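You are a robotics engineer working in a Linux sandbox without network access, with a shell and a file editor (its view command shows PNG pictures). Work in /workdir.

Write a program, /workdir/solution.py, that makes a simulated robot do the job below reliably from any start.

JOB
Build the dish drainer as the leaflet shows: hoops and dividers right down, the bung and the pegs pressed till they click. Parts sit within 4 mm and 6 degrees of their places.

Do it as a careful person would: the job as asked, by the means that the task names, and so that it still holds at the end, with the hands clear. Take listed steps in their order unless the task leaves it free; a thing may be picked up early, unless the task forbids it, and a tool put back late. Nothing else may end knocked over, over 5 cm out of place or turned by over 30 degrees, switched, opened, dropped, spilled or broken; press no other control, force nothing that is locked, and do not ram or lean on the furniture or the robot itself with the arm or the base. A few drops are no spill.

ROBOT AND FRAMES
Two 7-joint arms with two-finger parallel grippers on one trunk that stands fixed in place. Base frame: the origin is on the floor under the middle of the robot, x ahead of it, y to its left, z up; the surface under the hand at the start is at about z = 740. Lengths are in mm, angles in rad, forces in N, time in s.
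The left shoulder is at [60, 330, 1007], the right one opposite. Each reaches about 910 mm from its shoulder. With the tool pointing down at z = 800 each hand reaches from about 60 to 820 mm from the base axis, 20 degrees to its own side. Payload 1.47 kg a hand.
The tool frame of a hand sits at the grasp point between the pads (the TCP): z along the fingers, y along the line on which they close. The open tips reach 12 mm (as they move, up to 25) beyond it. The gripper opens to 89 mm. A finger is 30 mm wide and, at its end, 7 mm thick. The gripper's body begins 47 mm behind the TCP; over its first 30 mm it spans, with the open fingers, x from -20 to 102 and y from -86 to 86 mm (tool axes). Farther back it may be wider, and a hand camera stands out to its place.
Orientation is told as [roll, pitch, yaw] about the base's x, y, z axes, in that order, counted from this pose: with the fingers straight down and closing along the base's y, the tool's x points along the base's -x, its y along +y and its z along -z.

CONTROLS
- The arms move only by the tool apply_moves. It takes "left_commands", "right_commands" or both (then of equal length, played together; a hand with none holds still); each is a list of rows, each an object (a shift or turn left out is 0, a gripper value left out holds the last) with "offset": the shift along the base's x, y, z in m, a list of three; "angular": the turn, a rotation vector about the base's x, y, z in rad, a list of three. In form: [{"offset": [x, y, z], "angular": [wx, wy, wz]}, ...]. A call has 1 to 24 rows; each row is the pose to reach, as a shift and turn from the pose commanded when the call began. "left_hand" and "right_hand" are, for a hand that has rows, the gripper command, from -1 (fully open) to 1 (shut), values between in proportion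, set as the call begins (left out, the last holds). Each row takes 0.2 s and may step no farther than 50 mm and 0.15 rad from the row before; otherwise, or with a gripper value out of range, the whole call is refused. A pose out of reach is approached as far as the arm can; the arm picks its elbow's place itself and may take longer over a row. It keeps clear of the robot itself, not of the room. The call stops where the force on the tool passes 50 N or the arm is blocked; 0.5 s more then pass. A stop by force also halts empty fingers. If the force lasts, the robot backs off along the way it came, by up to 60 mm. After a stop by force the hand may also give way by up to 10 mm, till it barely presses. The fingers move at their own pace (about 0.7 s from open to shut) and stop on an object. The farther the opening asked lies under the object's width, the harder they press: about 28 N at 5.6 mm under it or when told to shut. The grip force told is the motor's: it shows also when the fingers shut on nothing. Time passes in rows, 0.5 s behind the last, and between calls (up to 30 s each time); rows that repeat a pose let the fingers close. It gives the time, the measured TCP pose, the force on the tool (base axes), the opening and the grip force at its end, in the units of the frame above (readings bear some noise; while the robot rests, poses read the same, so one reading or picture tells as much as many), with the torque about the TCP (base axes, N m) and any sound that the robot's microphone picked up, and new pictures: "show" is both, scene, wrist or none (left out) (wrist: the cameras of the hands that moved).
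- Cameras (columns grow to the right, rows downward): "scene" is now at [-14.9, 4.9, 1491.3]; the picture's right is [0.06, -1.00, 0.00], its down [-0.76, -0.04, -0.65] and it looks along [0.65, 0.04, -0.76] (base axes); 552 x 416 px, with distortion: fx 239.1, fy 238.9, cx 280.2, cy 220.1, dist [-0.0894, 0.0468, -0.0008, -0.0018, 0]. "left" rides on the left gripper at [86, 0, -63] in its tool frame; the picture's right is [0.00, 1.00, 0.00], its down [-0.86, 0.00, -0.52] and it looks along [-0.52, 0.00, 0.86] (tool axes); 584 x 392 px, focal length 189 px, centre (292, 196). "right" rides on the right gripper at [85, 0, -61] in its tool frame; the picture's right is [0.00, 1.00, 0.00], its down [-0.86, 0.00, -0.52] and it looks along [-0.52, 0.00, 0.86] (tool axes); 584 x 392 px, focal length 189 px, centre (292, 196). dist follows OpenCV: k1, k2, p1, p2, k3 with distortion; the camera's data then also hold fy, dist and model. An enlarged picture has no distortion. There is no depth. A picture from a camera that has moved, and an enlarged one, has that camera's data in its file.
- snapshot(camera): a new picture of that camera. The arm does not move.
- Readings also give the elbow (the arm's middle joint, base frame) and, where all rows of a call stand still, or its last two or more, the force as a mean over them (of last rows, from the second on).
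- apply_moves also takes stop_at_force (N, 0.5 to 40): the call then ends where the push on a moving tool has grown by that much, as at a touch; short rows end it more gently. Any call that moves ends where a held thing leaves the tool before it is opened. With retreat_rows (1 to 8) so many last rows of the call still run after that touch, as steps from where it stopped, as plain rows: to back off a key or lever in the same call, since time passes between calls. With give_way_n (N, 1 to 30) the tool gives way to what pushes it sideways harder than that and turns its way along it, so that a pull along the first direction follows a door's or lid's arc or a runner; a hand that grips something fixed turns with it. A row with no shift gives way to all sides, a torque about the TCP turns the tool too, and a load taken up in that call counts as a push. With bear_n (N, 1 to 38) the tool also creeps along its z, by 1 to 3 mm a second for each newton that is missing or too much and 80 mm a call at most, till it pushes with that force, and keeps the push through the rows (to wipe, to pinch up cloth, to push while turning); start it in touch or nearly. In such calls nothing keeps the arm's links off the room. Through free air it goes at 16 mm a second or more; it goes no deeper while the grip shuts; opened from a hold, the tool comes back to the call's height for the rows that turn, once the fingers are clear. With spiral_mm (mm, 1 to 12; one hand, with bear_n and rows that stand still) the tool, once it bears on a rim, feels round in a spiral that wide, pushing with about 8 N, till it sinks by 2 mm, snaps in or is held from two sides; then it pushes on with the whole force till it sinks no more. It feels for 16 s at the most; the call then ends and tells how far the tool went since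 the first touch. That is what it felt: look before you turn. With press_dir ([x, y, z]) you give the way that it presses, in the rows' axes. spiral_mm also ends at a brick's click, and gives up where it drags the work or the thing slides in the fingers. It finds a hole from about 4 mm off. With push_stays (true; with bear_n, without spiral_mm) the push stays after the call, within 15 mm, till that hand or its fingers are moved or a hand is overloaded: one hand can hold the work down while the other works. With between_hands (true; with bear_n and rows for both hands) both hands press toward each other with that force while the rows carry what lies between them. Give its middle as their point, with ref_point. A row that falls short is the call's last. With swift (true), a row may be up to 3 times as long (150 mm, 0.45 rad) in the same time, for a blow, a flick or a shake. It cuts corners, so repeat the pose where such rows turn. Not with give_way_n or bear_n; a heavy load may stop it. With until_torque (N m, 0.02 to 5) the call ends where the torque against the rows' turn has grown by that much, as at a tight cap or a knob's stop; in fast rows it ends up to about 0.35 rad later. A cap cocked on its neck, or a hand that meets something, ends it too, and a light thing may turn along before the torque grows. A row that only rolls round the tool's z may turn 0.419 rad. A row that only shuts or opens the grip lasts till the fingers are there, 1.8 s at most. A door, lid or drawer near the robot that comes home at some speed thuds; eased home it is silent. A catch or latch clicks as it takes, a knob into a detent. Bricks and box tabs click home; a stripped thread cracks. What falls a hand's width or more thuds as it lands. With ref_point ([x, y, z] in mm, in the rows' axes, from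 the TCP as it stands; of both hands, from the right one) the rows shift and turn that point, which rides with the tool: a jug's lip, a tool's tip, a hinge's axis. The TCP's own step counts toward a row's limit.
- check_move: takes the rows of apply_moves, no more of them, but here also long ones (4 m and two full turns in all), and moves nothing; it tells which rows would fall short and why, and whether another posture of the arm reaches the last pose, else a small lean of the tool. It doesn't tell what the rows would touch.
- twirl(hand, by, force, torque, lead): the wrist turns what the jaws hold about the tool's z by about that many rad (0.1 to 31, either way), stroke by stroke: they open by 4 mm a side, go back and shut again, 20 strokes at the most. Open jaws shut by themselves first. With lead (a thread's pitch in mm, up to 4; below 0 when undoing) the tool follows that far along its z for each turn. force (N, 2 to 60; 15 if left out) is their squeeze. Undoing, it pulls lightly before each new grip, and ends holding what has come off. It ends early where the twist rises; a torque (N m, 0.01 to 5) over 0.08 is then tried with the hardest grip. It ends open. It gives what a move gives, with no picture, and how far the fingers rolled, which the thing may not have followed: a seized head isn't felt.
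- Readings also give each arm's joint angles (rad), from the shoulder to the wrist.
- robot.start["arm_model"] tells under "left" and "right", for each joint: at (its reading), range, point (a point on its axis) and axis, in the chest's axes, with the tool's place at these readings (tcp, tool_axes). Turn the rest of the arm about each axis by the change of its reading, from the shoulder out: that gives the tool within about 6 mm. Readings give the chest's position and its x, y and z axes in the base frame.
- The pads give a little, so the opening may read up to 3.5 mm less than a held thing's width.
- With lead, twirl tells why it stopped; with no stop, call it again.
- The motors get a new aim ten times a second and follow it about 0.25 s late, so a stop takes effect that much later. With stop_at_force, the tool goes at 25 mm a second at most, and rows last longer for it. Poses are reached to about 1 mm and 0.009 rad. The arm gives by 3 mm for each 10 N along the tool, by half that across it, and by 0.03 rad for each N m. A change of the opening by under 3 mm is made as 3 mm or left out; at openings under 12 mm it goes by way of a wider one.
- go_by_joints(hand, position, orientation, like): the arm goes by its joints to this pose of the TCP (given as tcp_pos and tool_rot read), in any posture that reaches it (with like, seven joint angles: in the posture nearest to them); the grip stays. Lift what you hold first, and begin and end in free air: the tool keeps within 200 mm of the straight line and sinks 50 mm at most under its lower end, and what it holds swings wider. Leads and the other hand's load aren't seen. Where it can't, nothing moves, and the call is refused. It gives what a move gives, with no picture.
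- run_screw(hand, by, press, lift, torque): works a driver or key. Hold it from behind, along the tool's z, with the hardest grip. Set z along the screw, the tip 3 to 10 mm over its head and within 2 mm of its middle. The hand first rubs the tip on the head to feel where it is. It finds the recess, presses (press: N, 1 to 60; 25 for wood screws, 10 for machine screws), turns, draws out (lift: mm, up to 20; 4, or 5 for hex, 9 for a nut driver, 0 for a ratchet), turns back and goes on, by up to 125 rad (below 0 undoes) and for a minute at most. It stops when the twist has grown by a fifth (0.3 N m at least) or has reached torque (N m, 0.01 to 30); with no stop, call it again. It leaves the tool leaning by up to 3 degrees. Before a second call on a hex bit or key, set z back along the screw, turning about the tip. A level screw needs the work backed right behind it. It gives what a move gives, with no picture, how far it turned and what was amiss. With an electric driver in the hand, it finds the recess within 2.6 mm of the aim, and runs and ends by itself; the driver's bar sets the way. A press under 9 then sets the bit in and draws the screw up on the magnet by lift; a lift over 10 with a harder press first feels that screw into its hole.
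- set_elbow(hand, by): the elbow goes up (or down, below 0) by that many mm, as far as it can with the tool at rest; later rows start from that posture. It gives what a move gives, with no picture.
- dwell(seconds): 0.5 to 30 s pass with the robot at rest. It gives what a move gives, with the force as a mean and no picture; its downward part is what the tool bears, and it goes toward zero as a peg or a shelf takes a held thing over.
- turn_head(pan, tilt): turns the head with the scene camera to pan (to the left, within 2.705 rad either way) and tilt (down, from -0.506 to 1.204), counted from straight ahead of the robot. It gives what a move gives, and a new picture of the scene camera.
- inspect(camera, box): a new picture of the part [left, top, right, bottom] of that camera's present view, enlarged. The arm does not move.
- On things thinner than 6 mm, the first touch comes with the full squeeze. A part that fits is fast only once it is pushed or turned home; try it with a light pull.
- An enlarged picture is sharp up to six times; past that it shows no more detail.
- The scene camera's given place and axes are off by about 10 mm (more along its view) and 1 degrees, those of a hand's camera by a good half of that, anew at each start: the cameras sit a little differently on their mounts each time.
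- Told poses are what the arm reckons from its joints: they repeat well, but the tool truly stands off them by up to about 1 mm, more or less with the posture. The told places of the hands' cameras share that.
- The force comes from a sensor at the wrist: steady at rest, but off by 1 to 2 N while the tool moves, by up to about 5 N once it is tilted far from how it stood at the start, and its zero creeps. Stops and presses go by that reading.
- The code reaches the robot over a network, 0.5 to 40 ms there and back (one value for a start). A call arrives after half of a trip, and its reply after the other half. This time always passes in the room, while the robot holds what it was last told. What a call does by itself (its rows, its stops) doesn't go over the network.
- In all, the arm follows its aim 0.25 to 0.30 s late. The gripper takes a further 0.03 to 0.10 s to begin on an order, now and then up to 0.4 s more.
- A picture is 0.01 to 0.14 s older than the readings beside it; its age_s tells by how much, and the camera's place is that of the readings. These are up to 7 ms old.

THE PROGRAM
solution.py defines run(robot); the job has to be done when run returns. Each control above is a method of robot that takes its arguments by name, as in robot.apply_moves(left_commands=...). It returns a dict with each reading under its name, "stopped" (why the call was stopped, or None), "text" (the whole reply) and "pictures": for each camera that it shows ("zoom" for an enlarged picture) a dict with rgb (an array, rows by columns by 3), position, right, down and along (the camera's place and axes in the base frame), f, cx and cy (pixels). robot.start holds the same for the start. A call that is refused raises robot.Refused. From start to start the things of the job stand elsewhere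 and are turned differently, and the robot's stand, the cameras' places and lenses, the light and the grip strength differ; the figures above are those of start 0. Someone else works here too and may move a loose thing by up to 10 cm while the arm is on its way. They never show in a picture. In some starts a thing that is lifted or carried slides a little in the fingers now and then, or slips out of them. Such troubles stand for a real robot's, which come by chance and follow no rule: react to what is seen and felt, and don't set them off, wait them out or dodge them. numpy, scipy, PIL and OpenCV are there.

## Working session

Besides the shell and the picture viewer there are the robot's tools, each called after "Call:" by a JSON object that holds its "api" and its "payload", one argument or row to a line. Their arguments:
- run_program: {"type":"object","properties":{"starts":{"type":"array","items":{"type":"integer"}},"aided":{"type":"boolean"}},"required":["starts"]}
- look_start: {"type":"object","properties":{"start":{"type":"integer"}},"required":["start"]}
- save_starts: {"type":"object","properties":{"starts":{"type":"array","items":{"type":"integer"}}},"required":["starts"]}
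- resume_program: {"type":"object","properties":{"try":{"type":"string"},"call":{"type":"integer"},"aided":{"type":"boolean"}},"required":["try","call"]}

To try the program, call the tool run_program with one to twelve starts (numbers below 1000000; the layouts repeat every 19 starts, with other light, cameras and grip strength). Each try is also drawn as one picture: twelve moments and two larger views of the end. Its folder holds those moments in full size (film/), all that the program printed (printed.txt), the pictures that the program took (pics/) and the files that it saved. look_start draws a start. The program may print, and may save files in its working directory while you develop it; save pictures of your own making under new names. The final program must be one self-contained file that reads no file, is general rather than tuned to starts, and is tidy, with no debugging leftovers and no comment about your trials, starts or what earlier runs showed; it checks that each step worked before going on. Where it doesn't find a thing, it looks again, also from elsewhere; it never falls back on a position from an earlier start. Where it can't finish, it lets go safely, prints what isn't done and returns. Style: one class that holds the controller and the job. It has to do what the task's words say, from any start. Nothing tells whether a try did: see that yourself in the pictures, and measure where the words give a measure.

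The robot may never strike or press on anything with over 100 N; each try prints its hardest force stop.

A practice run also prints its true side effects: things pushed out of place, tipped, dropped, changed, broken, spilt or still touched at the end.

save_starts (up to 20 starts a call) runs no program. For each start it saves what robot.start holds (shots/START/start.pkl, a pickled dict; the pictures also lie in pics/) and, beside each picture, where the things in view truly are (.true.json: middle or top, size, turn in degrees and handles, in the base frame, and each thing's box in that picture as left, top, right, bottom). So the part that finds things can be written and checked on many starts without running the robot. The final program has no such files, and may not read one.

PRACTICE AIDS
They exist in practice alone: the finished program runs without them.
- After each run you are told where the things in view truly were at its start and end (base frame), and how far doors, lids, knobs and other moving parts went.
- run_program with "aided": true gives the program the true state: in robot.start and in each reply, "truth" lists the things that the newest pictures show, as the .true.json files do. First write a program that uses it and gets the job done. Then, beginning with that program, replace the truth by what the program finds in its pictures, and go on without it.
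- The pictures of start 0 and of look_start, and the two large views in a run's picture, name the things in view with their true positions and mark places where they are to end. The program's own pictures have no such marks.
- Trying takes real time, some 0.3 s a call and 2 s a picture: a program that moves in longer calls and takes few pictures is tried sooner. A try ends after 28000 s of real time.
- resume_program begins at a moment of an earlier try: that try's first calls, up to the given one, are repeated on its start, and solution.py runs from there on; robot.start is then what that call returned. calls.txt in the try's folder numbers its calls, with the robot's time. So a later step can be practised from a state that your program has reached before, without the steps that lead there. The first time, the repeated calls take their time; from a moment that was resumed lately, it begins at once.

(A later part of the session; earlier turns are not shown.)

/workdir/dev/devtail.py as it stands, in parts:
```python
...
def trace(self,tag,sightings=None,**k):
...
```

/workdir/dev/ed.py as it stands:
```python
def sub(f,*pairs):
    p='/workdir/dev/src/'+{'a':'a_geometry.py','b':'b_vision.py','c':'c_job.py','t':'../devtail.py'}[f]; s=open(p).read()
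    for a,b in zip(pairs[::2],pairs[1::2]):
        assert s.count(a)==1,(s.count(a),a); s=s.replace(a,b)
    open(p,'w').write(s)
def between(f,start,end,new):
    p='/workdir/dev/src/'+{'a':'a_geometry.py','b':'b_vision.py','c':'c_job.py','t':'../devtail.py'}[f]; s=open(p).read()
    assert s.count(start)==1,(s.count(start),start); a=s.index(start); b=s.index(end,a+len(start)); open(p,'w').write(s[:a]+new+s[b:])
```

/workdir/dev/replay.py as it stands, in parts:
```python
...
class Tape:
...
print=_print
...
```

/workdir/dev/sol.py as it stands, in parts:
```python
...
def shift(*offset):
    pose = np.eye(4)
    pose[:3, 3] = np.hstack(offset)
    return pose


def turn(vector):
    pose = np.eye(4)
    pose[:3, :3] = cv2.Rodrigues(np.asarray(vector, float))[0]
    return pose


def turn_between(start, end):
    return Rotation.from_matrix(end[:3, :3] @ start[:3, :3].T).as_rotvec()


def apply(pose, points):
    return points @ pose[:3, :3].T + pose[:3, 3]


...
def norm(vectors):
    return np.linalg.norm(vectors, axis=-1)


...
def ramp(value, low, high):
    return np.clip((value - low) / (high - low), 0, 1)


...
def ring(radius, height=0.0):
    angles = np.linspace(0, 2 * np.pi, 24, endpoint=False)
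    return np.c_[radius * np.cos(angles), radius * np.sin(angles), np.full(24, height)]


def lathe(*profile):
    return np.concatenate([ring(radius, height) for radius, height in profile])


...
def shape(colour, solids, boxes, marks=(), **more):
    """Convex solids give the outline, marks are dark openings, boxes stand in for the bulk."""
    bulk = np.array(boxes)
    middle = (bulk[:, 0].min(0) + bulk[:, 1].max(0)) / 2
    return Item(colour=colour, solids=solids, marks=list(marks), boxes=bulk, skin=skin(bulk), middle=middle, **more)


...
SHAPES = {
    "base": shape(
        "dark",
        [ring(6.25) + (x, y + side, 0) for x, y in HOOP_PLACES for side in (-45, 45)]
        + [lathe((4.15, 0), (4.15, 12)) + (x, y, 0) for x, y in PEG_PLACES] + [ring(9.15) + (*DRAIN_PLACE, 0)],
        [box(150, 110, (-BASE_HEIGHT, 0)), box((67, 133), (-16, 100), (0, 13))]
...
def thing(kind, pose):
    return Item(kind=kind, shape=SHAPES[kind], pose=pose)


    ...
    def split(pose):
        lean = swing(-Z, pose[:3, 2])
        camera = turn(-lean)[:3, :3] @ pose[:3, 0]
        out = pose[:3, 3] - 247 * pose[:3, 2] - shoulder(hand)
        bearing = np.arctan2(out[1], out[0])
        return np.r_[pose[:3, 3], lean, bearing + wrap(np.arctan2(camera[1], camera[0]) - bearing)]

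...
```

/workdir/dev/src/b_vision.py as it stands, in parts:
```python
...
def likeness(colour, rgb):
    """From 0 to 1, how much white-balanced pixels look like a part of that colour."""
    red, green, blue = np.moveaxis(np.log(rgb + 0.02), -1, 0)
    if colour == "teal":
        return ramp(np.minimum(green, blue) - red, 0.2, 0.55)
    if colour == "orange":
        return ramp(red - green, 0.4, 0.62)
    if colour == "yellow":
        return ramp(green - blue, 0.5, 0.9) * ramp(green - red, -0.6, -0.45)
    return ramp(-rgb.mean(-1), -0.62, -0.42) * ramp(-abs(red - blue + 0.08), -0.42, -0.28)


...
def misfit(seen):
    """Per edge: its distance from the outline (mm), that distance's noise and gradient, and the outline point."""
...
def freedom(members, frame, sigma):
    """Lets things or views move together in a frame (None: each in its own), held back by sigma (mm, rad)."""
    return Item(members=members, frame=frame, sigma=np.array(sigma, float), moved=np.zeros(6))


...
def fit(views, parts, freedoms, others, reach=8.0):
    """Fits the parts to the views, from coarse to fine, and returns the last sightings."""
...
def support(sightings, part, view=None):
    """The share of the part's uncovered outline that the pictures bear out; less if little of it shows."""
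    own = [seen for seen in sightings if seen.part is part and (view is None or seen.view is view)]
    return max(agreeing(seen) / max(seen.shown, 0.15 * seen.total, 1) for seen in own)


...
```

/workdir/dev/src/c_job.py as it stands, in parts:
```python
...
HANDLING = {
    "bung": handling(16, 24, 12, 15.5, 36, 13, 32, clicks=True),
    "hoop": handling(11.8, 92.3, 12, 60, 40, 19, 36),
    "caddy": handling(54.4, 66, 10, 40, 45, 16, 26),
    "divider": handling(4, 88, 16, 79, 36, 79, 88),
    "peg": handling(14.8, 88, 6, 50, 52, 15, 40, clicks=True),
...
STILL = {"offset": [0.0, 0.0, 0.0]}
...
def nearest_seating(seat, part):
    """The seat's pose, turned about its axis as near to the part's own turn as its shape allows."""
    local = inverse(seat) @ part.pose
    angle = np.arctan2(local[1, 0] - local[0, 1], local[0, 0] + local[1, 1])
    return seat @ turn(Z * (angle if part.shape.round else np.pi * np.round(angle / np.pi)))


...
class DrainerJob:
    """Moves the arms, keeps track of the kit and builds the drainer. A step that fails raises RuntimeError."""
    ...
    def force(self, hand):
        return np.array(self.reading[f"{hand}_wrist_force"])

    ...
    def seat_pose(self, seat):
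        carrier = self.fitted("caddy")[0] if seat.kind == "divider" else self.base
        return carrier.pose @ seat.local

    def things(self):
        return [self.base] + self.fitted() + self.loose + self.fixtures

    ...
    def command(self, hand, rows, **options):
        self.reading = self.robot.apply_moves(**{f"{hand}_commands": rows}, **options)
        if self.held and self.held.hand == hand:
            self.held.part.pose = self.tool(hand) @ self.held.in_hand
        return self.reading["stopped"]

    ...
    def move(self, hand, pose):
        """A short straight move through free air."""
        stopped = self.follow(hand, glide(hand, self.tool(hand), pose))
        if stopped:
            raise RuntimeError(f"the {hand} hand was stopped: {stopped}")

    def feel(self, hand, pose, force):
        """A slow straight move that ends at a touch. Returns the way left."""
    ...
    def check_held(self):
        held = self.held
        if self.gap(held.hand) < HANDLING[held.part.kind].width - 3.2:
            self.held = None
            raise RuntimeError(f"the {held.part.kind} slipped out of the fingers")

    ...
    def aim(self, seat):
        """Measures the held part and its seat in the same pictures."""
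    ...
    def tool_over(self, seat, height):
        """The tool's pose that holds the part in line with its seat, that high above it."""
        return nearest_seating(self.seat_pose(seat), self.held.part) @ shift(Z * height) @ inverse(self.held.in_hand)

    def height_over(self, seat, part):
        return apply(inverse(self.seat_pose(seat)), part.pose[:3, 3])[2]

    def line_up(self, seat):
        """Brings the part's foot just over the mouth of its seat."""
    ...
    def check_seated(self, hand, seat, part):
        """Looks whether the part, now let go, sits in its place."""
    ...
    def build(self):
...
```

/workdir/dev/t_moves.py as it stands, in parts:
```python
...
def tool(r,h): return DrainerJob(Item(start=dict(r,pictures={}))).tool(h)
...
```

```bash
cd /workdir/dev && sed -n 331,700p src/c_job.py; cat devtail.py build.py ed.py
```

```text
                loosely = freedom([self.base], self.base.pose, (10, 10, 10, 0.01, 0.01, 0.05))
                seen = fit([view], [self.base], [loosely], [])[0]
                self.trace("calib", [seen])  # DEV
                if support([seen], self.base) > 0.6:
                    sightings.append(seen)
                    views.append(view)
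                self.base.pose = reckoned
            if len(views) < (3 if camera in SIDE else 1):
                raise RuntimeError(f"the {camera} camera doesn't see the base well")
            sigma = (6, 6, 6, 0.012, 0.012, 0.012) if camera in SIDE else (10, 10, 15, 0.02, 0.02, 0.02)
            freedoms.append(freedom(views, None, sigma))
        plays = [freedom([seen.view], None, (0.5, 0.5, 0.5, 0.002, 0.002, 0.002)) for seen in sightings]
        all_free = freedoms + plays + [freedom([self.base], self.base.pose, (30, 30, 3, 0.001, 0.001, 0.05))]
        for slack in (30.0, 3.0, 1.0):
            adjust(sightings, all_free, slack)
        print("plays", [round(float(norm(free.moved[:3])), 1) for free in plays])  # DEV
        if max(norm(free.moved[:3]) for free in plays) > 3.0:
            raise RuntimeError("the views of the base don't agree")
        for free in freedoms:
            camera = free.members[0].camera
            self.mounts[camera] = self.mounts[camera] @ shift(free.moved[:3]) @ turn(free.moved[3:])

    def calibration_views(self, camera):
        if camera not in SIDE:
            return [self.look(camera, self.base_points(), 25.0)]
        views = []
        out = unit((self.base.pose[:3, 3] - shoulder(camera)) * (1, 1, 0))
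        for heading, tilt in ((-1.7, 0), (0, 0), (1.7, 0), (0, 0.5)):
            pose = tool_pose(self.base.pose[:3, 3] - 40 * out + 145 * Z, np.arctan2(out[1], out[0]) + heading, tilt)
            self.approach(camera, within_reach(camera, pose))
            views.append(self.look(camera, self.base_points(), 10.0))
        self.park(camera)
        return views

    # ------------------------------------------------------------ the loose parts

    def resting_freedom(self, part):
        """A part in its stand may lean a little; any other may lie on an edge or on something."""
        stands = part.kind in ("hoop", "divider", "peg") and part.pose[2, 2] > 0.9
        if stands:
            lean = 0.04 if part.kind == "hoop" else 0.015
            return freedom([part], part.pose, (8, 8, 0.4, 0.008, lean, 0.1))
        return freedom([part], shift(middle_of(part)), (8, 8, 3, 0.05, 0.05, 0.2))

    def find_parts(self, view, kind):
        """Adds parts of a kind that the view shows to the loose ones, as many as are missing."""
        wanted = len(self.open_seats(kind)) - sum(part.kind == kind for part in self.loose)
        wanted -= bool(self.held and self.held.part.kind == kind)
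        if wanted <= 0:
            return
        form = SHAPES[kind]
        maps = {kind: colour_map(view, kind, self.things())}
        level = self.board_level() + form.middle[2]
        solid = cv2.erode(maps[kind], np.ones((2, 2))) > 0.75
        spots = onto_level(view, np.argwhere(solid)[::3, ::-1] + 0.5, level)
        offsets = spots - self.base.pose[:3, 3]
        spots = spots[(abs(offsets[:, 0]) < 290) & (abs(offsets[:, 1]) < 570)]
        size = 0.08 * norm(WORK_MIDDLE - view.pose[:3, 3]) if view.camera == "scene" else 40.0
        cells, counts = np.unique(np.floor(spots[:, :2] / size), axis=0, return_counts=True)
        cells = cells[np.argsort(-counts)[:min(24, (counts > 8).sum())]]
        attitudes = [np.eye(4)] if form.round else [turn(Z * angle) for angle in np.radians(np.arange(0, 180, 7.5))]
        group = [thing(kind, shift(-form.middle))]
        results = [result for cell in cells
                   for result in search(view, maps, group, attitudes, np.r_[(cell + 0.5) * size, level], size / 2 + 25)]
        tried = []
        for _, pose in sorted(results, key=lambda result: -result[0]):
            if not wanted or len(tried) > 14:
                break
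            near = tried + [middle_of(part) for part in self.things() if part.kind == kind]
            if any(norm(pose[:3, 3] - spot) < 14 for spot in near):
                continue
            tried.append(pose[:3, 3])
            part = thing(kind, pose @ group[0].pose)
            stand = [] if self.fixtures else stand_under(part)
            sightings = fit([view], [part], [self.resting_freedom(part)], self.things() + stand)
            print("  cand", kind, round(_, 2), middle_of(part).round(1), round(support(sightings, part), 2))  # DEV
            if support(sightings, part) > 0.65:
                self.loose.append(part)
                wanted -= 1

    def survey(self):
        """Finds the base and the loose parts anew, with the arms out of the way."""
        self.park(*SIDE)
        view = self.overview()
        self.find_base(view)
        self.loose = []
        for kind in ("peg", "divider", "hoop"):
            self.find_parts(view, kind)
        if not self.fixtures:
            self.note_fixtures()
        for kind in ("caddy", "bung"):
            self.find_parts(view, kind)

    def note_fixtures(self):
        """The stands under the hoops and dividers, and the leaflet behind the kit."""
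        hoops = [part for part in self.loose if part.kind == "hoop"]
        if len(hoops) < 5:
            raise RuntimeError("not all hoops are to be seen")
        feet = np.array([part.pose[:3, 3] for part in hoops])
        along = unit(feet[feet[:, 1].argmax()] - feet[feet[:, 1].argmin()])
        kit = shift(feet.mean(0)) @ turn(Z * np.arctan2(-along[0], along[1]))
        self.fixtures = [stand for part in self.loose for stand in stand_under(part)]
        self.fixtures.append(thing("leaflet", kit @ shift(115, -290, -BOARD_HEIGHT) @ turn(Y * 0.37)))

    # ------------------------------------------------------------ planning

    def end_costs(self, hand, poses, rise, gap, points, floor):
        """The cost of coming down on each of the tool poses from rise above; infinite where it can't be done."""
        low, low_easy = joint_angles(hand, poses)
        high, high_easy = joint_angles(hand, [shift(Z * rise) @ pose for pose in poses])
        costs = 30 * np.maximum(0, 1.1 - np.minimum(low[:, 3], high[:, 3])) + 4 * np.maximum(0, abs(low[:, 6]) - 2)
        costs[~(low_easy & high_easy)] = np.inf
        boxes = gripper_boxes(gap)
        points = points[norm(points[:, :2] - poses[0][:2, 3]) < 330]
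        for k in np.flatnonzero(np.isfinite(costs)):
            room = min(clearance(shift(Z * rise * share) @ poses[k], boxes, points) for share in (0, 0.4, 1))
            costs[k] += 60 / room if room > 2 and lowest(poses[k], boxes) > floor else np.inf
        return costs

    def plan(self, part, target):
        """The easiest hand and grasp to take a part and set it at the target pose; None if there is none."""
        way, turns = HANDLING[part.kind], like_turns(part.kind)
        points = bulk_of(without(self.things(), part))
        floor = lowest(part.pose, part.shape.boxes) + 1.5
        best = None
        for tilt, hand in product(TILTS, SIDE):
            cost = 40 * abs(tilt) + 0.004 * norm(part.pose[:3, 3] - shoulder(hand))
            if best and cost > best.cost:
                continue
            grasps = [each @ grasp_pose(part.kind, tilt) for each in turns]
            picks, sets = ([pose @ grasp for grasp in grasps] for pose in (part.pose, target))
            taking = self.end_costs(hand, picks, way.lift, way.width + 20, points, floor)
            if np.isinf(taking).all():
                continue
            setting = self.end_costs(hand, sets, way.hover, way.width + 11, points, target[2, 3])
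            wrist = [joint_angles(hand, poses)[0][:, 6] for poses in (picks, sets)]
            costs = cost + taking[:, None] + setting + abs(wrist[0][:, None] - wrist[1])
            i, j = np.unravel_index(costs.argmin(), costs.shape)
            if costs[i, j] < (best.cost if best else np.inf):
                best = Item(cost=costs[i, j], hand=hand, part=part, grasp=grasps[i], tilt=tilt,
                            target=target @ turns[j] @ inverse(turns[i]))
        return best

    def choose(self, kind):
        """The open seat farthest from the loose parts, and the plan that fills it most easily."""
        parts = [part for part in self.loose if part.kind == kind]
        if not parts:
            raise RuntimeError(f"no loose {kind} is to be seen")
        store = shoulder("left" if np.mean([part.pose[1, 3] for part in parts]) > self.base.pose[1, 3] else "right")
        seat = max(self.open_seats(kind), key=lambda seat: norm(self.seat_pose(seat)[:3, 3] - store))
        target = self.seat_pose(seat)
        plans = [plan for plan in (self.plan(part, target) for part in parts) if plan]
        if not plans:
            raise RuntimeError(f"no hand can bring a {kind} to its place")
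        return seat, min(plans, key=lambda plan: plan.cost + 0.04 * norm(plan.part.pose[:3, 3] - target[:3, 3]))

    # ------------------------------------------------------------ handling a part

    def two_views(self, hand, near, wide):
        """Views by the hand's camera and the scene camera, and the play between the two."""
        views = [self.look(hand, near), self.look("scene", wide)]
        return views, freedom(views[1:], None, (0.7, 0.7, 0.7, 1e-4, 1e-4, 1e-4))

    def pick(self, plan):
        hand, part, way = plan.hand, plan.part, HANDLING[plan.part.kind]
        self.fingers(hand, min(way.width + 20 + 0.25 * way.width * (part.kind == "caddy"), 89))
        self.approach(hand, shift(Z * way.lift) @ part.pose @ plan.grasp)
        views, play = self.two_views(hand, bulk_of([part]), bulk_of([part]))
        expected = middle_of(part)
        sightings = fit(views, [part], [self.resting_freedom(part), play], self.things())
        self.trace("look", sightings, expected=expected)  # DEV
        if support(sightings, part, views[0]) < 0.5:
            raise RuntimeError(f"the {part.kind} is not where it was")
        grasp = part.pose @ plan.grasp
        self.move(hand, grasp @ inverse(plan.grasp) @ shift(Z * (way.lift - 12)) @ plan.grasp)
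        if self.feel(hand, grasp, 5.0) > 3:
            self.move(hand, shift(Z * way.lift) @ self.tool(hand))
            raise RuntimeError(f"the fingers met something beside the {part.kind}")
        self.fingers(hand, 0)
        self.trace("grip")  # DEV
        if abs(self.gap(hand) + 1 - way.width) > 2.8:
            self.let_go(hand, way.width + 20, way.lift)
            raise RuntimeError(f"the fingers missed the {part.kind}")
        in_hand = inverse(self.tool(hand)) @ part.pose
        in_hand = shift(-Y * apply(in_hand, Z * way.hold)[1]) @ in_hand
        self.loose = without(self.loose, part)
        self.held = Item(hand=hand, part=part, in_hand=in_hand)
        self.feel(hand, shift(part.pose[:3, 2] * way.lift) @ self.tool(hand), 15.0)
        self.check_held()

    def check_held(self):
        held = self.held
        if self.gap(held.hand) < HANDLING[held.part.kind].width - 3.2:
            self.held = None
            raise RuntimeError(f"the {held.part.kind} slipped out of the fingers")

    def let_go(self, hand, gap, rise):
        self.held = None
        self.fingers(hand, gap)
        self.move(hand, within_reach(hand, shift(Z * rise) @ self.tool(hand)))

    def aim(self, seat):
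        """Measures the held part and its seat in the same pictures."""
        hand, part, way = self.held.hand, self.held.part, HANDLING[self.held.part.kind]
        spot = apply(self.seat_pose(seat), corners(box(45, 45, (0, 15))) + Z * (way.entry - 15))
        own = bulk_of([part] + (self.fitted("caddy") if part.kind == "divider" else []))
        views, play = self.two_views(hand, np.r_[own, spot], np.r_[own, self.base_points()])
        roll = 0.05 if part.kind == "hoop" else 0.012
        pinch = part.pose @ shift(Z * way.hold)
        if part.shape.round:
            pinch = pinch @ turn(Z * np.arctan2(*(self.tool(hand)[:3, 1] @ pinch[:3, :2])[::-1]))
        freedoms = [freedom([part], pinch, (0.4, 4, 4, 0.12, roll, 0.012)), self.base_freedom(2.0), play]
        parts = [part] + self.base_marks()
        if part.kind == "divider":
            parts += self.fitted("caddy")
            freedoms.append(freedom(self.fitted("caddy"), parts[-1].pose, (1, 1, 0.3, 0.003, 0.003, 0.02)))
        sightings = fit(views, parts, freedoms, self.things(), 6.0)
        self.trace("aim", sightings, freedoms=freedoms)  # DEV
        if support(sightings, part) < 0.5:
            raise RuntimeError(f"the {part.kind} is not where it was gripped")
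        self.held.in_hand = inverse(self.tool(hand)) @ part.pose

    def tool_over(self, seat, height):
        """The tool's pose that holds the part in line with its seat, that high above it."""
        return nearest_seating(self.seat_pose(seat), self.held.part) @ shift(Z * height) @ inverse(self.held.in_hand)

    def height_over(self, seat, part):
        return apply(inverse(self.seat_pose(seat)), part.pose[:3, 3])[2]

    def line_up(self, seat):
        """Brings the part's foot just over the mouth of its seat."""
        hand, part, entry = self.held.hand, self.held.part, HANDLING[self.held.part.kind].entry
        self.move(hand, self.tool_over(seat, entry + 2))
        for _ in range(3):
            miss = inverse(nearest_seating(self.seat_pose(seat), part)) @ part.pose
            self.trace("line", miss=miss)  # DEV
            if norm(miss[:2, 3]) < 0.35:
                break
            self.move(hand, shift(-self.seat_pose(seat)[:3, :2] @ apply(inverse(self.seat_pose(seat)), part.pose[:3, 3])[:2]) @ self.tool(hand))

    def press(self, hand):
        """Presses straight down, ever harder, till something clicks; ends with the load taken off."""
        clicked = False
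        for force in (24.0, 38.0):
            self.command(hand, [STILL] * 8, bear_n=force, give_way_n=2.0, press_dir=[0.0, 0.0, -1.0])
            clicked = "snap" in str(self.reading.get("heard"))
            self.trace("press")  # DEV
            if clicked:
                break
        self.command(hand, [STILL] * 6, bear_n=2.0, give_way_n=2.0, press_dir=[0.0, 0.0, -1.0])
        self.trace("unload")  # DEV
        return clicked

    def insert(self, seat):
        hand, part, way = self.held.hand, self.held.part, HANDLING[self.held.part.kind]
        for _ in range(3):
            self.aim(seat)
            self.line_up(seat)
            self.feel(hand, shift(-Z * (self.height_over(seat, part) + 2.5)) @ self.tool(hand), 5.0)
            self.trace("down", height=self.height_over(seat, part))  # DEV
            self.check_held()
            if way.clicks and self.press(hand) or self.height_over(seat, part) < 1.8:
                return
            self.feel(hand, shift(Z * (way.hover - self.height_over(seat, part))) @ self.tool(hand), 15.0)
        raise RuntimeError(f"the {part.kind} doesn't go into its place")

    def check_seated(self, hand, seat, part):
        """Looks whether the part, now let go, sits in its place."""
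        own = bulk_of([part])
        views, play = self.two_views(hand, own, np.r_[own, self.base_points()])
        part.pose = nearest_seating(self.seat_pose(seat), part)
        freedoms = [freedom([part], part.pose, (1, 1, 4, 0.03, 0.03, 0.03)), self.base_freedom(2.0), play]
        sightings = fit(views, [part] + self.base_marks(), freedoms, self.things(), 6.0)
        error = inverse(nearest_seating(self.seat_pose(seat), part)) @ part.pose
        self.trace("check", sightings, miss=error)  # DEV
        if support(sightings, part) < 0.5 or norm(error[:3, 3]) > 2.8 or norm(turn_between(np.eye(4), error)) > 0.09:
            raise RuntimeError(f"the {part.kind} doesn't sit in its place")
        seat.part = part

    def mount(self, kind):
        """Brings one part of a kind from where it lies into its place."""
        seat, plan = self.choose(kind)
        self.trace("plan", plan=plan)  # DEV
        hand, part, way = plan.hand, plan.part, HANDLING[kind]
        self.pick(plan)
        if not self.base_in_place(self.look("scene", self.base_points())):
            raise RuntimeError("the base is not where it was")
        target = nearest_seating(self.seat_pose(seat), thing(kind, plan.target))
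        self.travel(hand, target @ shift(Z * way.hover) @ inverse(self.held.in_hand))
        self.check_held()
        self.insert(seat)
        self.let_go(hand, way.width + 11, way.lift)
        self.check_seated(hand, seat, part)

    def build(self):
        self.park(*SIDE)
        self.find_base(self.overview())
        self.calibrate()
        self.survey()
        self.trace("survey")  # DEV
        for kind in HANDLING:
            while self.open_seats(kind):
                self.mount(kind)
        self.park(*SIDE)


def run(robot):
    DrainerJob(robot).build()


# ================================================================ development only
import pickle, time, traceback, copy
np.set_printoptions(precision=1, suppress=True, linewidth=200)
RESUME=None; STOP_AFTER=None
def overlay(sightings):
    ims=[]
    views=[]
    for s in sightings:
        if not among(s.view,views): views.append(s.view)
    for v in views:
        im=np.ascontiguousarray((np.clip(v.image/1.15,0,1)**0.8*255).astype('u1')[...,::-1])
        for s in sightings:
            if s.view is not v: continue
            P,N=outline(v,[apply(s.part.pose,q) for q in s.part.shape.solids],5)
            for u in project(v,P): cv2.circle(im,(int(np.clip(u[0],-9,9999)),int(np.clip(u[1],-9,9999))),0,(255,128,0),-1)
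            if len(s.edges):
                e,n=misfit(s)[:2]
                for u,g in zip(s.edges,abs(e)<.3+2.5*n): cv2.circle(im,(int(u[0]),int(u[1])),1,(0,255,0) if g else (0,0,255),-1)
        ims.append(im)
    h=max(i.shape[0] for i in ims)
    return np.hstack([np.pad(i,((0,h-i.shape[0]),(0,0),(0,0))) for i in ims])
class Tap:
    def __init__(s,robot): s.r=robot; s.start=robot.start; s.Refused=robot.Refused; s.log=[('start',{},s.pack(robot.start))]; s.n=0; s.dir="."; s.verbose=0
    def pack(s,r):
        r=dict(r); r['pictures']={k:dict(p,rgb=cv2.imencode('.png',p['rgb'])[1]) for k,p in (r.get('pictures') or {}).items()}; return r
    def __getattr__(s,name):
        def call(**k):
            r=getattr(s.r,name)(**k); s.n+=1; s.log.append((name,k,s.pack(r)))
            if name not in('inspect','snapshot'):
                if r.get('heard') and 'snap' not in str(r['heard']): print('  HEARD',s.n,r['heard'])
                if r['stopped'] and 'as much as was asked' not in r['stopped']: print('  STOP',s.n,r['stopped'][:150])
            return r
        return call
LINES=[]
def trace(self,tag,sightings=None,**k):
    n=getattr(self.robot,'n',0); out=[f'{n} t{self.reading["time_s"]:.0f} {tag}']
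    if sightings:
        cv2.imwrite(f'{getattr(self.robot,"dir",".")}/v{n:03d}_{tag}.jpg',overlay(sightings))
        out.append(' '.join(f'{s.view.camera[0]}:{s.part.kind[:3]} {agreeing(s)}/{s.shown}' for s in sightings if s.part is sightings[0].part or s.part.kind in('base','caddy')))
    if 'expected' in k: p=sightings[0].part; out.append(f'at {middle_of(p)} d {middle_of(p)-k["expected"]} lean {np.degrees(p.pose[:2,2])}')
    if 'freedoms' in k: out+= [f'{f.moved[:3]}{np.degrees(f.moved[3:])}' if f.frame is not None else f'{f.moved[:3]}' for f in k['freedoms']]
    if 'miss' in k: out.append(f'miss {k["miss"][:3,3]} {np.degrees(turn_between(np.eye(4),k["miss"]))}')
    if 'height' in k: out.append(f'h {k["height"]:.1f}')
    if 'plan' in k:
        p=k['plan']; q=joint_angles(p.hand,[p.part.pose@p.grasp,p.target@p.grasp])[0]
        out.append(f'{p.part.kind} {p.hand} tilt {np.degrees(p.tilt):.0f} cost {p.cost:.0f} q4 {q[:,3].round(2).tolist()} q7 {q[:,6]}')
    if tag in('grip','down','press','unload'):
        h=self.held.hand if self.held else min(SIDE,key=lambda h:self.tool(h)[2,3])
        out.append(f'p {self.tool(h)[:3,3]} F {self.force(h)} gap {self.gap(h)} g {self.reading[h+"_gripper_force"]} {self.reading.get("heard") or ""}')
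    if tag=='survey':
        out.append(f'base {self.base.pose[:3,3]} {np.degrees(np.arctan2(*self.base.pose[1::-1,0])):.1f}')
        for c,m in self.mounts.items():
            d=inverse(CAMERA_MOUNT if c in SIDE else np.eye(4))@m; out.append(f'{c} {d[:3,3]} {np.degrees(turn_between(np.eye(4),d))}')
    if tag in('survey','plan'):
        pickle.dump({k:v for k,v in self.__dict__.items() if k not in('robot',)},open(f'{getattr(self.robot,"dir",".")}/state{n:03d}.pkl','wb'))
    LINES.append(' '.join(out))
    if getattr(self.robot,'verbose',0): print(LINES[-1])
DrainerJob.trace=trace
_print=print
def print(*a):
    t=' '.join(map(str,a)); LINES.append(t)
    if not t.startswith('  cand'): _print(t)
def run(robot):
    tap=Tap(robot); t0=time.time()
    try:
        if RESUME:
            job=DrainerJob.__new__(DrainerJob); job.__dict__.update(pickle.loads(RESUME[0])); job.robot=tap
            for t in job.things(): t.shape=SHAPES[t.kind]
            job.reading=tap.dwell(seconds=0.5); RESUME[1](job)
        else:
            DrainerJob(tap).build()
    except Exception: print(traceback.format_exc()[-900:])
    print('calls',tap.n,'real',round(time.time()-t0),'cpu',round(time.process_time()))
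    pickle.dump(tap.log,open('tape.pkl','wb')); open('trace.txt','w').write('\n'.join(LINES)+'\n')
import sys,re
src=''.join(open('/workdir/dev/src/'+f).read() for f in ('a_geometry.py','b_vision.py','c_job.py'))
open('/workdir/dev/sol.py','w').write(src)
if len(sys.argv)>1 and sys.argv[1]=='final':
    out=''.join(l for l in src.splitlines(True) if '# DEV' not in l)
else:
    out=src+open('/workdir/dev/devtail.py').read()+''.join(a+'\n' for a in sys.argv[1:])
open('/workdir/solution.py','w').write(out)
def sub(f,*pairs):
    p='/workdir/dev/src/'+{'a':'a_geometry.py','b':'b_vision.py','c':'c_job.py','t':'../devtail.py'}[f]; s=open(p).read()
    for a,b in zip(pairs[::2],pairs[1::2]):
        assert s.count(a)==1,(s.count(a),a); s=s.replace(a,b)
    open(p,'w').write(s)
def between(f,start,end,new):
    p='/workdir/dev/src/'+{'a':'a_geometry.py','b':'b_vision.py','c':'c_job.py','t':'../devtail.py'}[f]; s=open(p).read()
    assert s.count(start)==1,(s.count(start),start); a=s.index(start); b=s.index(end,a+len(start)); open(p,'w').write(s[:a]+new+s[b:])
```

```bash
cd /workdir && ls runs; ls runs/013*/ | head -60; grep -v "cand\|calib" runs/013_*/trace.txt | cut -c1-220; cat runs/013*/printed.txt | head -30
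```

```text
002_start1
003_start0
004_start0
005_start4
006_start4
007_start4
008_start19
009_start20
009_start21
009_start25
009_start26
009_start27
009_start30
009_start31
009_start32
009_start35
010_start23
011_start23
012_start23
013_start23
calls.txt
film
film.png
pics
printed.txt
solution.py
state031.pkl
state052.pkl
state081.pkl
state100.pkl
tape.pkl
trace.txt
v016_calib.jpg
v027_calib.jpg
v028_calib.jpg
v036_look.jpg
v044_aim.jpg
v052_check.jpg
v059_look.jpg
v067_aim.jpg
v075_aim.jpg
v081_check.jpg
v085_look.jpg
v093_aim.jpg
v100_check.jpg
v104_look.jpg
v112_aim.jpg
v117_aim.jpg
v124_aim.jpg
plays [0.6, 0.3, 0.6, 0.2, 0.5, 0.4, 0.6, 0.5, 0.0]
31 t53 survey base [576.8  16.6 774.9] -90.5 left [0.  2.7 4.1] [0.7 0.4 0.7] right [ -2.1  -0.4 -10.9] [-0.3  0.1 -0.2] scene [  4.3   7.2 -15.4] [-0.1  0.1  0.5]
31 t53 plan bung right tilt 0 cost 15 q4 [2.0, 2.12] q7 [-1.5 -1.1]
36 t61 look r:bun 50/50 s:bun 46/47 at [ 584.8 -393.   767.4] d [ 0.5  0.4 -0.6] lean [-0.   0.1]
39 t65 grip p [ 585.  -392.7  792.5] F [0.1 0.  0.4] gap 15.6 g 27.8 
44 t72 aim r:bun 20/20 r:bas 39/40 s:bun 14/14 s:bas 291/291 [ 0.4 -0.   0.5][0.5 0.1 0. ] [-0.7 -0.1 -0.1][ 0.  0. -0.] [-0.7  0.1 -0.1]
45 t73 line miss [-0.1  0.3 15.4] [0.2 0.2 0. ]
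46 t74 down h 5.3 p [ 505.5 -103.5  809.8] F [ 1.2  1.  -4.1] gap 16.0 g 27.7 
47 t77 press p [ 505.1 -103.5  803.9] F [-4.1 -1.6 23.4] gap 16.0 g 27.3 snap
48 t78 unload p [ 503.9 -103.7  803.8] F [1.2 0.5 3.5] gap 16.0 g 28.0 
52 t80 check r:bun 30/30 r:bas 0/0 s:bun 30/30 s:bas 269/269 miss [ 0.2 -0.1 -0.3] [-0.1 -0.1 -0. ]
52 t80 plan hoop left tilt 0 cost 11 q4 [1.57, 1.32] q7 [0.2 0.5]
59 t92 look l:hoo 133/154 s:hoo 149/149 at [659.2 220.8 801.6] d [ 0.9 -0.  -0.2] lean [-0.3  0. ]
62 t96 grip p [658.9 220.6 857.9] F [0.1 0.2 0.5] gap 12.0 g 27.9 
67 t102 aim l:hoo 90/120 l:bas 276/279 s:hoo 104/104 s:bas 281/281 [ 0.1  0.6 -0.4][ 1.3  0.1 -0.2] [ 0.6 -0.1  0.3][-0. -0. -0.] [ 0.6 -0.2 -0.1]
68 t103 line miss [ 0.6 -0.2 21.6] [-0.   0.   0.1]
69 t104 line miss [-0.7 -0.1 21.4] [-0.   0.   0.1]
70 t105 line miss [ 0.4  1.  21.4] [-0.   0.   0.1]
72 t107 down h 15.5 p [618.3  -3.3 880.3] F [-0.4  0.3  0.5] gap 11.6 g 28.0 
75 t108 aim l:hoo 90/122 l:bas 265/266 s:hoo 111/111 s:bas 278/281 [0.  1.4 0.1][-1.6 -0.2 -0.1] [-0.2  0.3 -0. ][ 0. -0. -0.] [ 0.4 -0.3  0. ]
76 t109 line miss [ 0.2  0.  21. ] [-0.2 -0.1  0.1]
77 t111 down h -0.4 p [619.5  -3.  864.3] F [-1.8  1.1  3.7] gap 11.6 g 27.5 
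81 t113 check l:hoo 142/155 l:bas 220/222 s:hoo 148/149 s:bas 260/260 miss [-0.3  0.4 -2. ] [-1.   0.1 -0.1]
81 t113 plan hoop left tilt 0 cost 21 q4 [1.6, 1.42] q7 [0.1 0.5]
85 t118 look l:hoo 133/152 s:hoo 143/147 at [659.5 263.8 801.6] d [ 0.9  0.1 -0.2] lean [-0.2 -0.1]
88 t121 grip p [659.6 263.8 856.9] F [0.2 0.4 0.3] gap 11.6 g 27.8 
93 t127 aim l:hoo 93/121 l:bas 210/214 s:hoo 102/102 s:bas 248/248 [ 0.1  1.2 -0.2][-0.1  0.4 -0.2] [0.  0.5 0.1][-0. -0. -0.] [ 0.1 -0.4  0.1]
94 t128 line miss [-0.5  0.3 20.8] [ 0.2  0.2 -0.4]
95 t129 line miss [-0.3  0.1 21. ] [ 0.2  0.2 -0.4]
96 t131 down h -0.3 p [620.   31.5 863.2] F [-0.3  0.3  0.7] gap 11.6 g 27.6 
100 t133 check l:hoo 142/155 l:bas 202/206 s:hoo 133/140 s:bas 219/219 miss [-0.1  0.6 -2.3] [-1.2  0.2 -0.3]
100 t133 plan hoop left tilt 0 cost 21 q4 [1.62, 1.51] q7 [0.  0.4]
104 t137 look l:hoo 137/155 s:hoo 141/146 at [659.9 306.9 801.6] d [ 0.9  0.1 -0.2] lean [-0.5 -0.2]
107 t141 grip p [659.  306.3 856.6] F [0.4 0.3 0.2] gap 11.6 g 27.8 
112 t147 aim l:hoo 92/121 l:bas 150/157 s:hoo 105/105 s:bas 208/209 [ 0.1  1.  -0.2][0.3 0.1 0.1] [ 0.1  0.7 -0.1][0. 0. 0.] [ 0.2 -0.4  0.1]
113 t148 line miss [ 0.1  0.2 22.3] [ 0.3 -0.1 -0.1]
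114 t149 down h 14.0 p [619.9  65.3 877.2] F [0.3 0.3 0.1] gap 11.6 g 28.1 
117 t151 aim l:hoo 93/122 l:bas 151/154 s:hoo 106/106 s:bas 207/213 [ 0.   0.2 -0.1][-0.  0. -0.] [ 0.1 -0.   0.2][-0.  0. -0.] [ 0.3 -0.5 -0. ]
118 t152 line miss [-1.  -0.9 20.9] [-0.2  0.5 -0.1]
119 t152 line miss [ 0.3  0.2 20.7] [-0.2  0.5 -0.1]
120 t153 line miss [ 0.2  0.1 20.6] [-0.2  0.5 -0.1]
121 t155 down h 13.8 p [619.1  65.9 877.2] F [ 0.3  0.3 -0.2] gap 11.6 g 27.7 
124 t156 aim l:hoo 89/121 l:bas 146/151 s:hoo 106/106 s:bas 207/213 [-0.  -0.2  0.1][ 0.1 -0.2  0.1] [ 0.  -0.1  0. ][ 0. -0. -0.] [ 0.3 -0.4  0. ]
125 t157 line miss [ 0.8 -0.9 21.1] [-0.2 -0.3 -0.2]
126 t158 line miss [-0.5  1.2 20.3] [-0.1 -0.3 -0.2]
127 t159 line miss [-0.1 -0.3 20.3] [-0.1 -0.3 -0. ]
128 t160 down h 14.2 p [619.6  64.8 877.6] F [0.2 0.2 0. ] gap 11.6 g 27.9 
Traceback (most recent call last):
  File "solution.py", line 1223, in run
    DrainerJob(tap).build()
    ~~~~~~~~~~~~~~~~~~~~~^^
  File "solution.py", line 1145, in build
    self.mount(kind)
    ~~~~~~~~~~^^^^^^
  File "solution.py", line 1133, in mount
    self.insert(seat)
    ~~~~~~~~~~~^^^^^^
  File "solution.py", line 1107, in insert
    raise RuntimeError(f"the {part.kind} doesn't go into its place")
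RuntimeError: the hoop doesn't go into its place

calls 129 real 217 cpu 8
plays [0.6, 0.3, 0.6, 0.2, 0.5, 0.4, 0.6, 0.5, 0.0]
Traceback (most recent call last):
  File "solution.py", line 1223, in run
    DrainerJob(tap).build()
    ~~~~~~~~~~~~~~~~~~~~~^^
  File "solution.py", line 1145, in build
    self.mount(kind)
    ~~~~~~~~~~^^^^^^
  File "solution.py", line 1133, in mount
    self.insert(seat)
    ~~~~~~~~~~~^^^^^^
  File "solution.py", line 1107, in insert
    raise RuntimeError(f"the {part.kind} doesn't go into its place")
RuntimeError: the hoop doesn't go into its place

calls 129 real 217 cpu 8
```

View /workdir/start0/pics/000_scene.png

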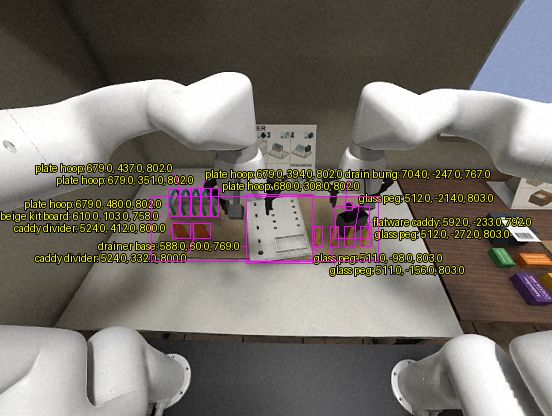

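```bash
cd /workdir && python3 -c "
import cv2,numpy as np
a=cv2.imread('runs/013_start23/v100_check.jpg');b=cv2.imread('runs/013_start23/v104_look.jpg');print(a.shape,b.shape)
w=max(a.shape[1],b.shape[1])
cv2.imwrite('/tmp/m.png',np.vstack([np.pad(i,((0,0),(0,w-i.shape[1]),(0,0))) for i in (a,b)]))"; cat dev/replay.py; cat dev/truth.py | head -40; python3 - <<'E'
import json,glob
f=sorted(glob.glob('/workdir/shots/4/pics/*scene*.true.json'))[0]
for t in json.load(open(f))[:30] if isinstance(json.load(open(f)),list) else json.load(open(f)).items(): print(str(t)[:260])
E
```

```text
(417, 1136, 3) (417, 1136, 3)
import sys,pickle,os,glob
exec(open('/workdir/solution.py').read()); 
class End(BaseException): pass
class Tape:
    Refused=type('Refused',(Exception,),{})
    def __init__(s,run,at=0):
        s.log=pickle.load(open(glob.glob(f'/workdir/runs/{run}*/tape.pkl')[0],'rb')); s.start=s.unpack(s.log[0][2]); s.n=at; s.dir='/tmp/v/r'; s.verbose=1
        os.makedirs(s.dir,exist_ok=True)
    def unpack(s,r): return dict(r,pictures={k:dict(p,rgb=cv2.imdecode(p['rgb'],1)) for k,p in r['pictures'].items()})
    def __getattr__(s,name):
        def call(**k):
            s.n+=1
            if s.n>=len(s.log) or s.log[s.n][0]!=name or s.log[s.n][1].get('camera')!=k.get('camera'): raise End(f'tape ends/diverges at {s.n}: {name} vs {s.log[s.n][0] if s.n<len(s.log) else None}')
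            return s.unpack(s.log[s.n][2])
        return call
def job_at(run,n):
    t=Tape(run,n); job=DrainerJob.__new__(DrainerJob); job.__dict__.update(pickle.load(open(glob.glob(f'/workdir/runs/{run}*/state{n:03d}.pkl')[0],'rb'))); job.robot=t
    for q in job.things(): q.shape=SHAPES[q.kind]
    return job
print=_print
if __name__=='__main__':
    try: DrainerJob(Tape(sys.argv[1])).build()
    except End as e: print(e)
import json,numpy as np
NM={'drainer base':'base','plate hoop':'hoop','flatware caddy':'caddy','caddy divider':'divider','glass peg':'peg','drain bung':'bung','beige kit board':'board'}
def truth(s):
    T={}
    for c in ['scene','left','right']:
        for t in json.load(open(f'/workdir/shots/{s}/pics/000_{c}.true.json'))['things']:
            if t['name'] in NM: T[(t['name'],tuple(t['centre']))]=t
    out={}
    for t in T.values(): out.setdefault(NM[t['name']],[]).append(t)
    return out
('time_s', 0.0)
('things', [{'name': 'drainer base', 'centre': [577.0, 16.0, 769.0], 'size': [300.0, 220.0, 35.0], 'yaw': -91.0, 'tilt': 0, 'foot_top_z': [752.0, 787.0], 'box': [225, 205, 319, 259]}, {'name': 'plate hoop', 'centre': [659.0, 220.0, 802.0], 'size': [12.0, 105.0
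```

View /tmp/m.png

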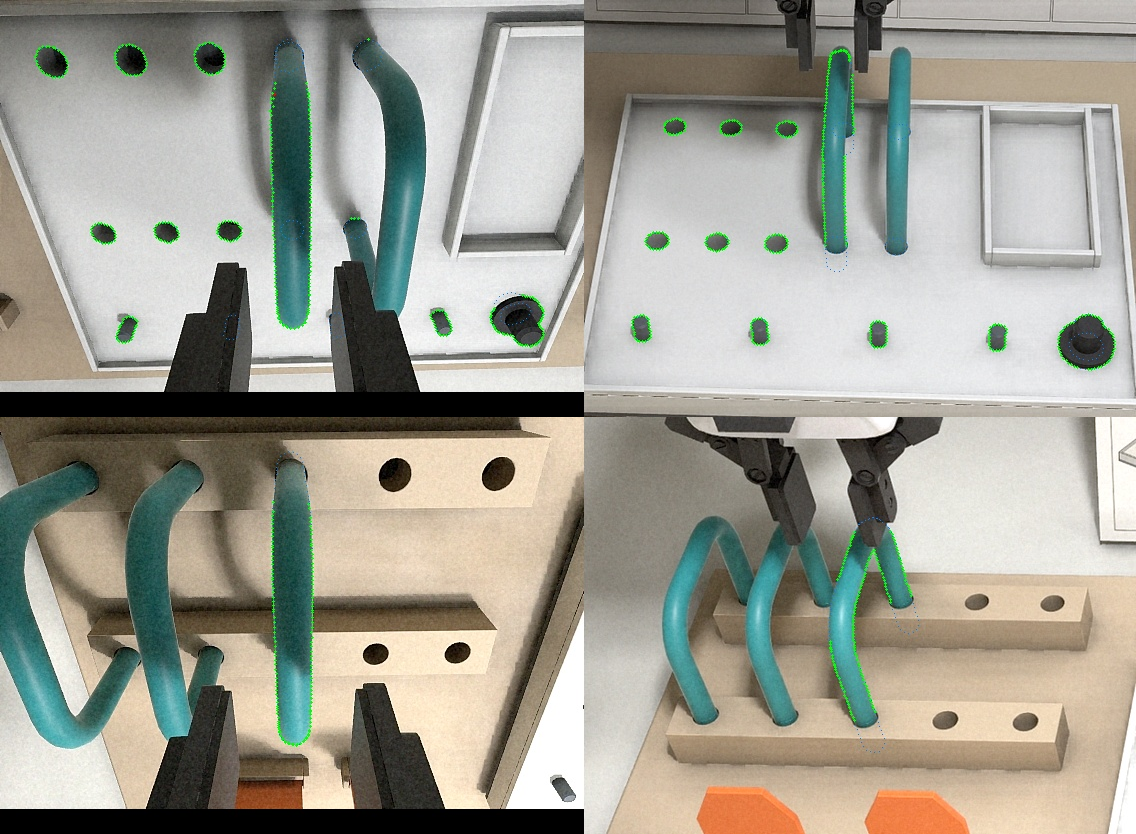

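```bash
cd /workdir/dev && python3 - <<'E'
from ed import *
sub('b','ramp(np.minimum(green, blue) - red, 0.2, 0.55)','ramp(np.minimum(green, blue) - red, 0.05, 0.45)')
E
python3 build.py && cat > t_hoop.py <<'E'
exec(open('/workdir/dev/replay.py').read().split("if __name__")[0])
keep=[]
old=DrainerJob.trace
def tr(self,tag,sightings=None,**k):
    if sightings and sightings[0].part.kind=='hoop':
        keep.append((tag,[copy.copy(s.view) for s in sightings if s.part is sightings[0].part],sightings[0].part.pose.copy(),[copy.copy(t) for t in self.things() if t is not sightings[0].part]))
DrainerJob.trace=tr
try: DrainerJob(Tape('013')).build()
except (End,RuntimeError) as e: print(e)
def solids(top,R,n,r=5.9):
    bend=[apply(shift(0,45-R,top-R)@turn(X*a),ring(r)+R*Y) for a in np.linspace(0,np.pi/2,n)]
    half=[lathe((3.5,0),(r,4))+45*Y]+bend
    rings=half+[p*(1,-1,1) for p in half[::-1]]
    return [np.r_[a,b] for a,b in zip(rings,rings[1:])]
for top,R,n in [(92.3,25,5),(92.3,30,5),(92.3,35,5),(92.3,28,7),(92.3,32,7),(92.3,22,5),(91,25,5),(91,30,5),(93,30,5)]:
    SHAPES['hoop'].solids=solids(top,R,n); out=[];E2=[]
    for tag,views,pose,others in keep:
        p=thing('hoop',pose.copy()); vs=[copy.copy(v) for v in views]
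        f=freedom([p],p.pose,(2,2,4,.03,.03,.03))
        S=fit(vs,[p],[f],others,4.0); e=np.concatenate([misfit(s)[0]-np.median(misfit(s)[0]) for s in S]); E2.append(np.sqrt(np.mean(np.minimum(e**2,.5))))
        out.append(f'{tag[0]}{p.pose[2,3]:.1f}')
    print(top,R,n,round(np.mean(E2),3),' '.join(out))
E
python3 t_hoop.py
```

```text
plays [0.6, 0.3, 0.6, 0.2, 0.5, 0.4, 0.6, 0.5, 0.0]
  cand peg 0.77 [ 484.3 -298.7  804.4] 1.0
  cand peg 0.71 [ 484.7 -240.7  804.4] 1.0
  cand peg 0.7 [ 483.8 -356.7  804.4] 1.0
  cand peg 0.69 [ 485.2 -182.7  804.4] 1.0
  cand divider 0.57 [503.2 247.1 800.9] 1.0
  cand divider 0.54 [504.3 327.1 800.8] 0.7
  cand hoop 0.62 [659.2 392.5 801.9] 0.97
  cand hoop 0.59 [658.6 263.8 801.9] 1.0
  cand hoop 0.57 [658.3 220.8 801.9] 1.0
  cand hoop 0.56 [659.2 349.7 801.9] 0.98
  cand hoop 0.54 [658.9 306.8 801.9] 1.0
  cand caddy 0.59 [ 714.8 -330.1  792.3] 0.96
  cand bung 0.63 [ 584.3 -393.4  768. ] 1.0
tape ends/diverges at 80: apply_moves vs inspect
92.3 25 5 0.157 l752.6 a794.3 a795.5
92.3 30 5 0.196 l754.2 a795.6 a796.9
92.3 35 5 0.239 l756.1 a796.9 a798.2
92.3 28 7 0.158 l753.4 a794.7 a796.1
92.3 32 7 0.203 l755.0 a795.9 a797.1
92.3 22 5 0.144 l751.8 a793.3 a794.6
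91 25 5 0.152 l753.9 a795.1 a796.3
91 30 5 0.207 l755.5 a796.4 a797.7
93 30 5 0.199 l753.5 a795.1 a796.4
```

```bash
cd /workdir/dev && sed -i 's/^keep=\[\]/keep=[]; new_l=likeness; exec(open("\/workdir\/runs\/013_start23\/solution.py").read().split("def likeness")[1].split("def outline")[0].join(["def likeness",""]))/; s/^def solids/likeness=new_l\ndef solids/; s/^for top,R,n in .*/for top,R,n in [(92.3,25,5),(92.3,22,5),(92.3,22,4),(92.3,22,7),(92.3,20,5),(92.3,20,7),(92.3,18,5),(91,22,5),(90,20,5),(90,22,5)]:/' t_hoop.py && python3 t_hoop.py | grep -v cand
```

```text
plays [0.6, 0.3, 0.6, 0.2, 0.5, 0.4, 0.6, 0.5, 0.0]
the hoop doesn't go into its place
92.3 25 5 0.166 l752.7 a794.2 a795.5 c758.6 l752.6 a794.6 c756.9 l752.7 a794.0 a795.5 a795.5
92.3 22 5 0.165 l751.8 a793.4 a794.6 c756.8 l752.2 a793.8 c756.4 l752.3 a793.1 a794.7 a794.6
92.3 22 4 0.162 l752.0 a793.2 a794.3 c757.8 l752.3 a793.6 c756.0 l752.4 a792.8 a794.4 a794.3
92.3 22 7 0.166 l751.7 a793.1 a794.4 c756.9 l752.2 a793.5 c756.0 l752.3 a792.9 a794.5 a794.4
92.3 20 5 0.173 l751.9 a792.7 a794.0 c755.7 l752.1 a793.1 c755.0 l752.3 a792.5 a794.1 a794.0
92.3 20 7 0.176 l751.9 a792.5 a793.7 c755.7 l752.1 a793.0 c755.6 l752.3 a792.3 a793.9 a793.8
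92.3 18 5 0.188 l751.9 a792.0 a793.3 c754.6 l752.2 a792.5 c754.5 l752.2 a791.9 a793.5 a793.4
91 22 5 0.173 l753.1 a794.2 a795.5 c758.1 l753.4 a794.6 c757.9 l753.6 a794.0 a795.5 a795.5
90 20 5 0.186 l754.1 a794.2 a795.6 c758.0 l754.4 a794.6 c757.3 l754.6 a794.0 a795.6 a795.5
90 22 5 0.174 l754.0 a794.7 a796.1 c759.0 l754.4 a795.3 c757.7 l754.6 a794.6 a796.2 a796.1
```

```bash
cd /workdir/dev && python3 - <<'E'
from ed import *
between('c','    def line_up(self, seat):','    def check_seated(','''    def line_up(self, seat):
        """Brings the part's foot just over the mouth of its seat."""
        hand, part, entry = self.held.hand, self.held.part, HANDLING[self.held.part.kind].entry
        self.move(hand, self.tool_over(seat, entry + 2))
        for _ in range(2):
            miss = (self.seat_pose(seat)[:3, 3] - part.pose[:3, 3]) * (1, 1, 0)
            self.trace("line", miss=shift(miss))  # DEV
            if norm(miss) < 0.7:
                break
            self.command(hand, [{"offset": (miss / 1000).tolist()}])

    def bear(self, hand, force, rows=8, **options):
        """Presses straight down with a force, giving way to the sides or as told. True if something clicks."""
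        self.command(hand, [STILL] * rows, bear_n=force, press_dir=[0.0, 0.0, -1.0], **(options or {"give_way_n": 2.0}))
        self.trace("press")  # DEV
        return "snap" in str(self.reading.get("heard"))

    def click_home(self, hand):
        """Presses ever harder till the part clicks."""
        if self.bear(hand, 24.0) or self.bear(hand, 38.0):
            return True
        for _ in range(2):
            self.feel(hand, shift(-4 * Z) @ self.tool(hand), max(1.0, 47.0 - norm(self.force(hand))))
            self.trace("press")  # DEV
            if "snap" in str(self.reading.get("heard")):
                return True
        return False

    def slide_home(self, hand, seat):
        """Presses lightly for as long as the part sinks. True if it is right down."""
        for _ in range(4):
            before = self.height_over(seat, self.held.part)
            self.bear(hand, 12.0)
            height = self.height_over(seat, self.held.part)
            if height < 1.5 and self.force(hand)[2] > 7:
                return True
            if before - height < 0.7:
                break
        return False

    def insert(self, seat):
        hand, part, way = self.held.hand, self.held.part, HANDLING[self.held.part.kind]
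        for attempt in range(3):
            self.aim(seat)
            self.line_up(seat)
            self.feel(hand, shift(-Z * (self.height_over(seat, part) + 2.5)) @ self.tool(hand), 5.0)
            self.trace("down", height=self.height_over(seat, part))  # DEV
            self.check_held()
            if attempt and self.height_over(seat, part) > way.entry - 4:
                self.bear(hand, 12.0, spiral_mm=3.0)
            home = self.click_home(hand) if way.clicks else self.slide_home(hand, seat)
            self.bear(hand, 2.0, 6)
            self.trace("down", height=self.height_over(seat, part))  # DEV
            if home:
                return
            self.feel(hand, shift(Z * (way.hover - self.height_over(seat, part))) @ self.tool(hand), 15.0)
        raise RuntimeError(f"the {part.kind} doesn't go into its place")

''')
sub('c','''        if support(sightings, part) < 0.5 or norm(error[:3, 3]) > 2.8 or norm(turn_between(np.eye(4), error)) > 0.09:
''','''        astray = norm(error[:2, 3]) > 2.8 or error[2, 3] > 3.0 or norm(turn_between(np.eye(4), error)) > 0.09
        if astray or support(sightings, part) < 0.5:
''','''        seat.part = part
''','''        if part.kind != "caddy":
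            part.pose = nearest_seating(self.seat_pose(seat), part)
        seat.part = part
''')
E
python3 build.py
```

```text
(no output)
```

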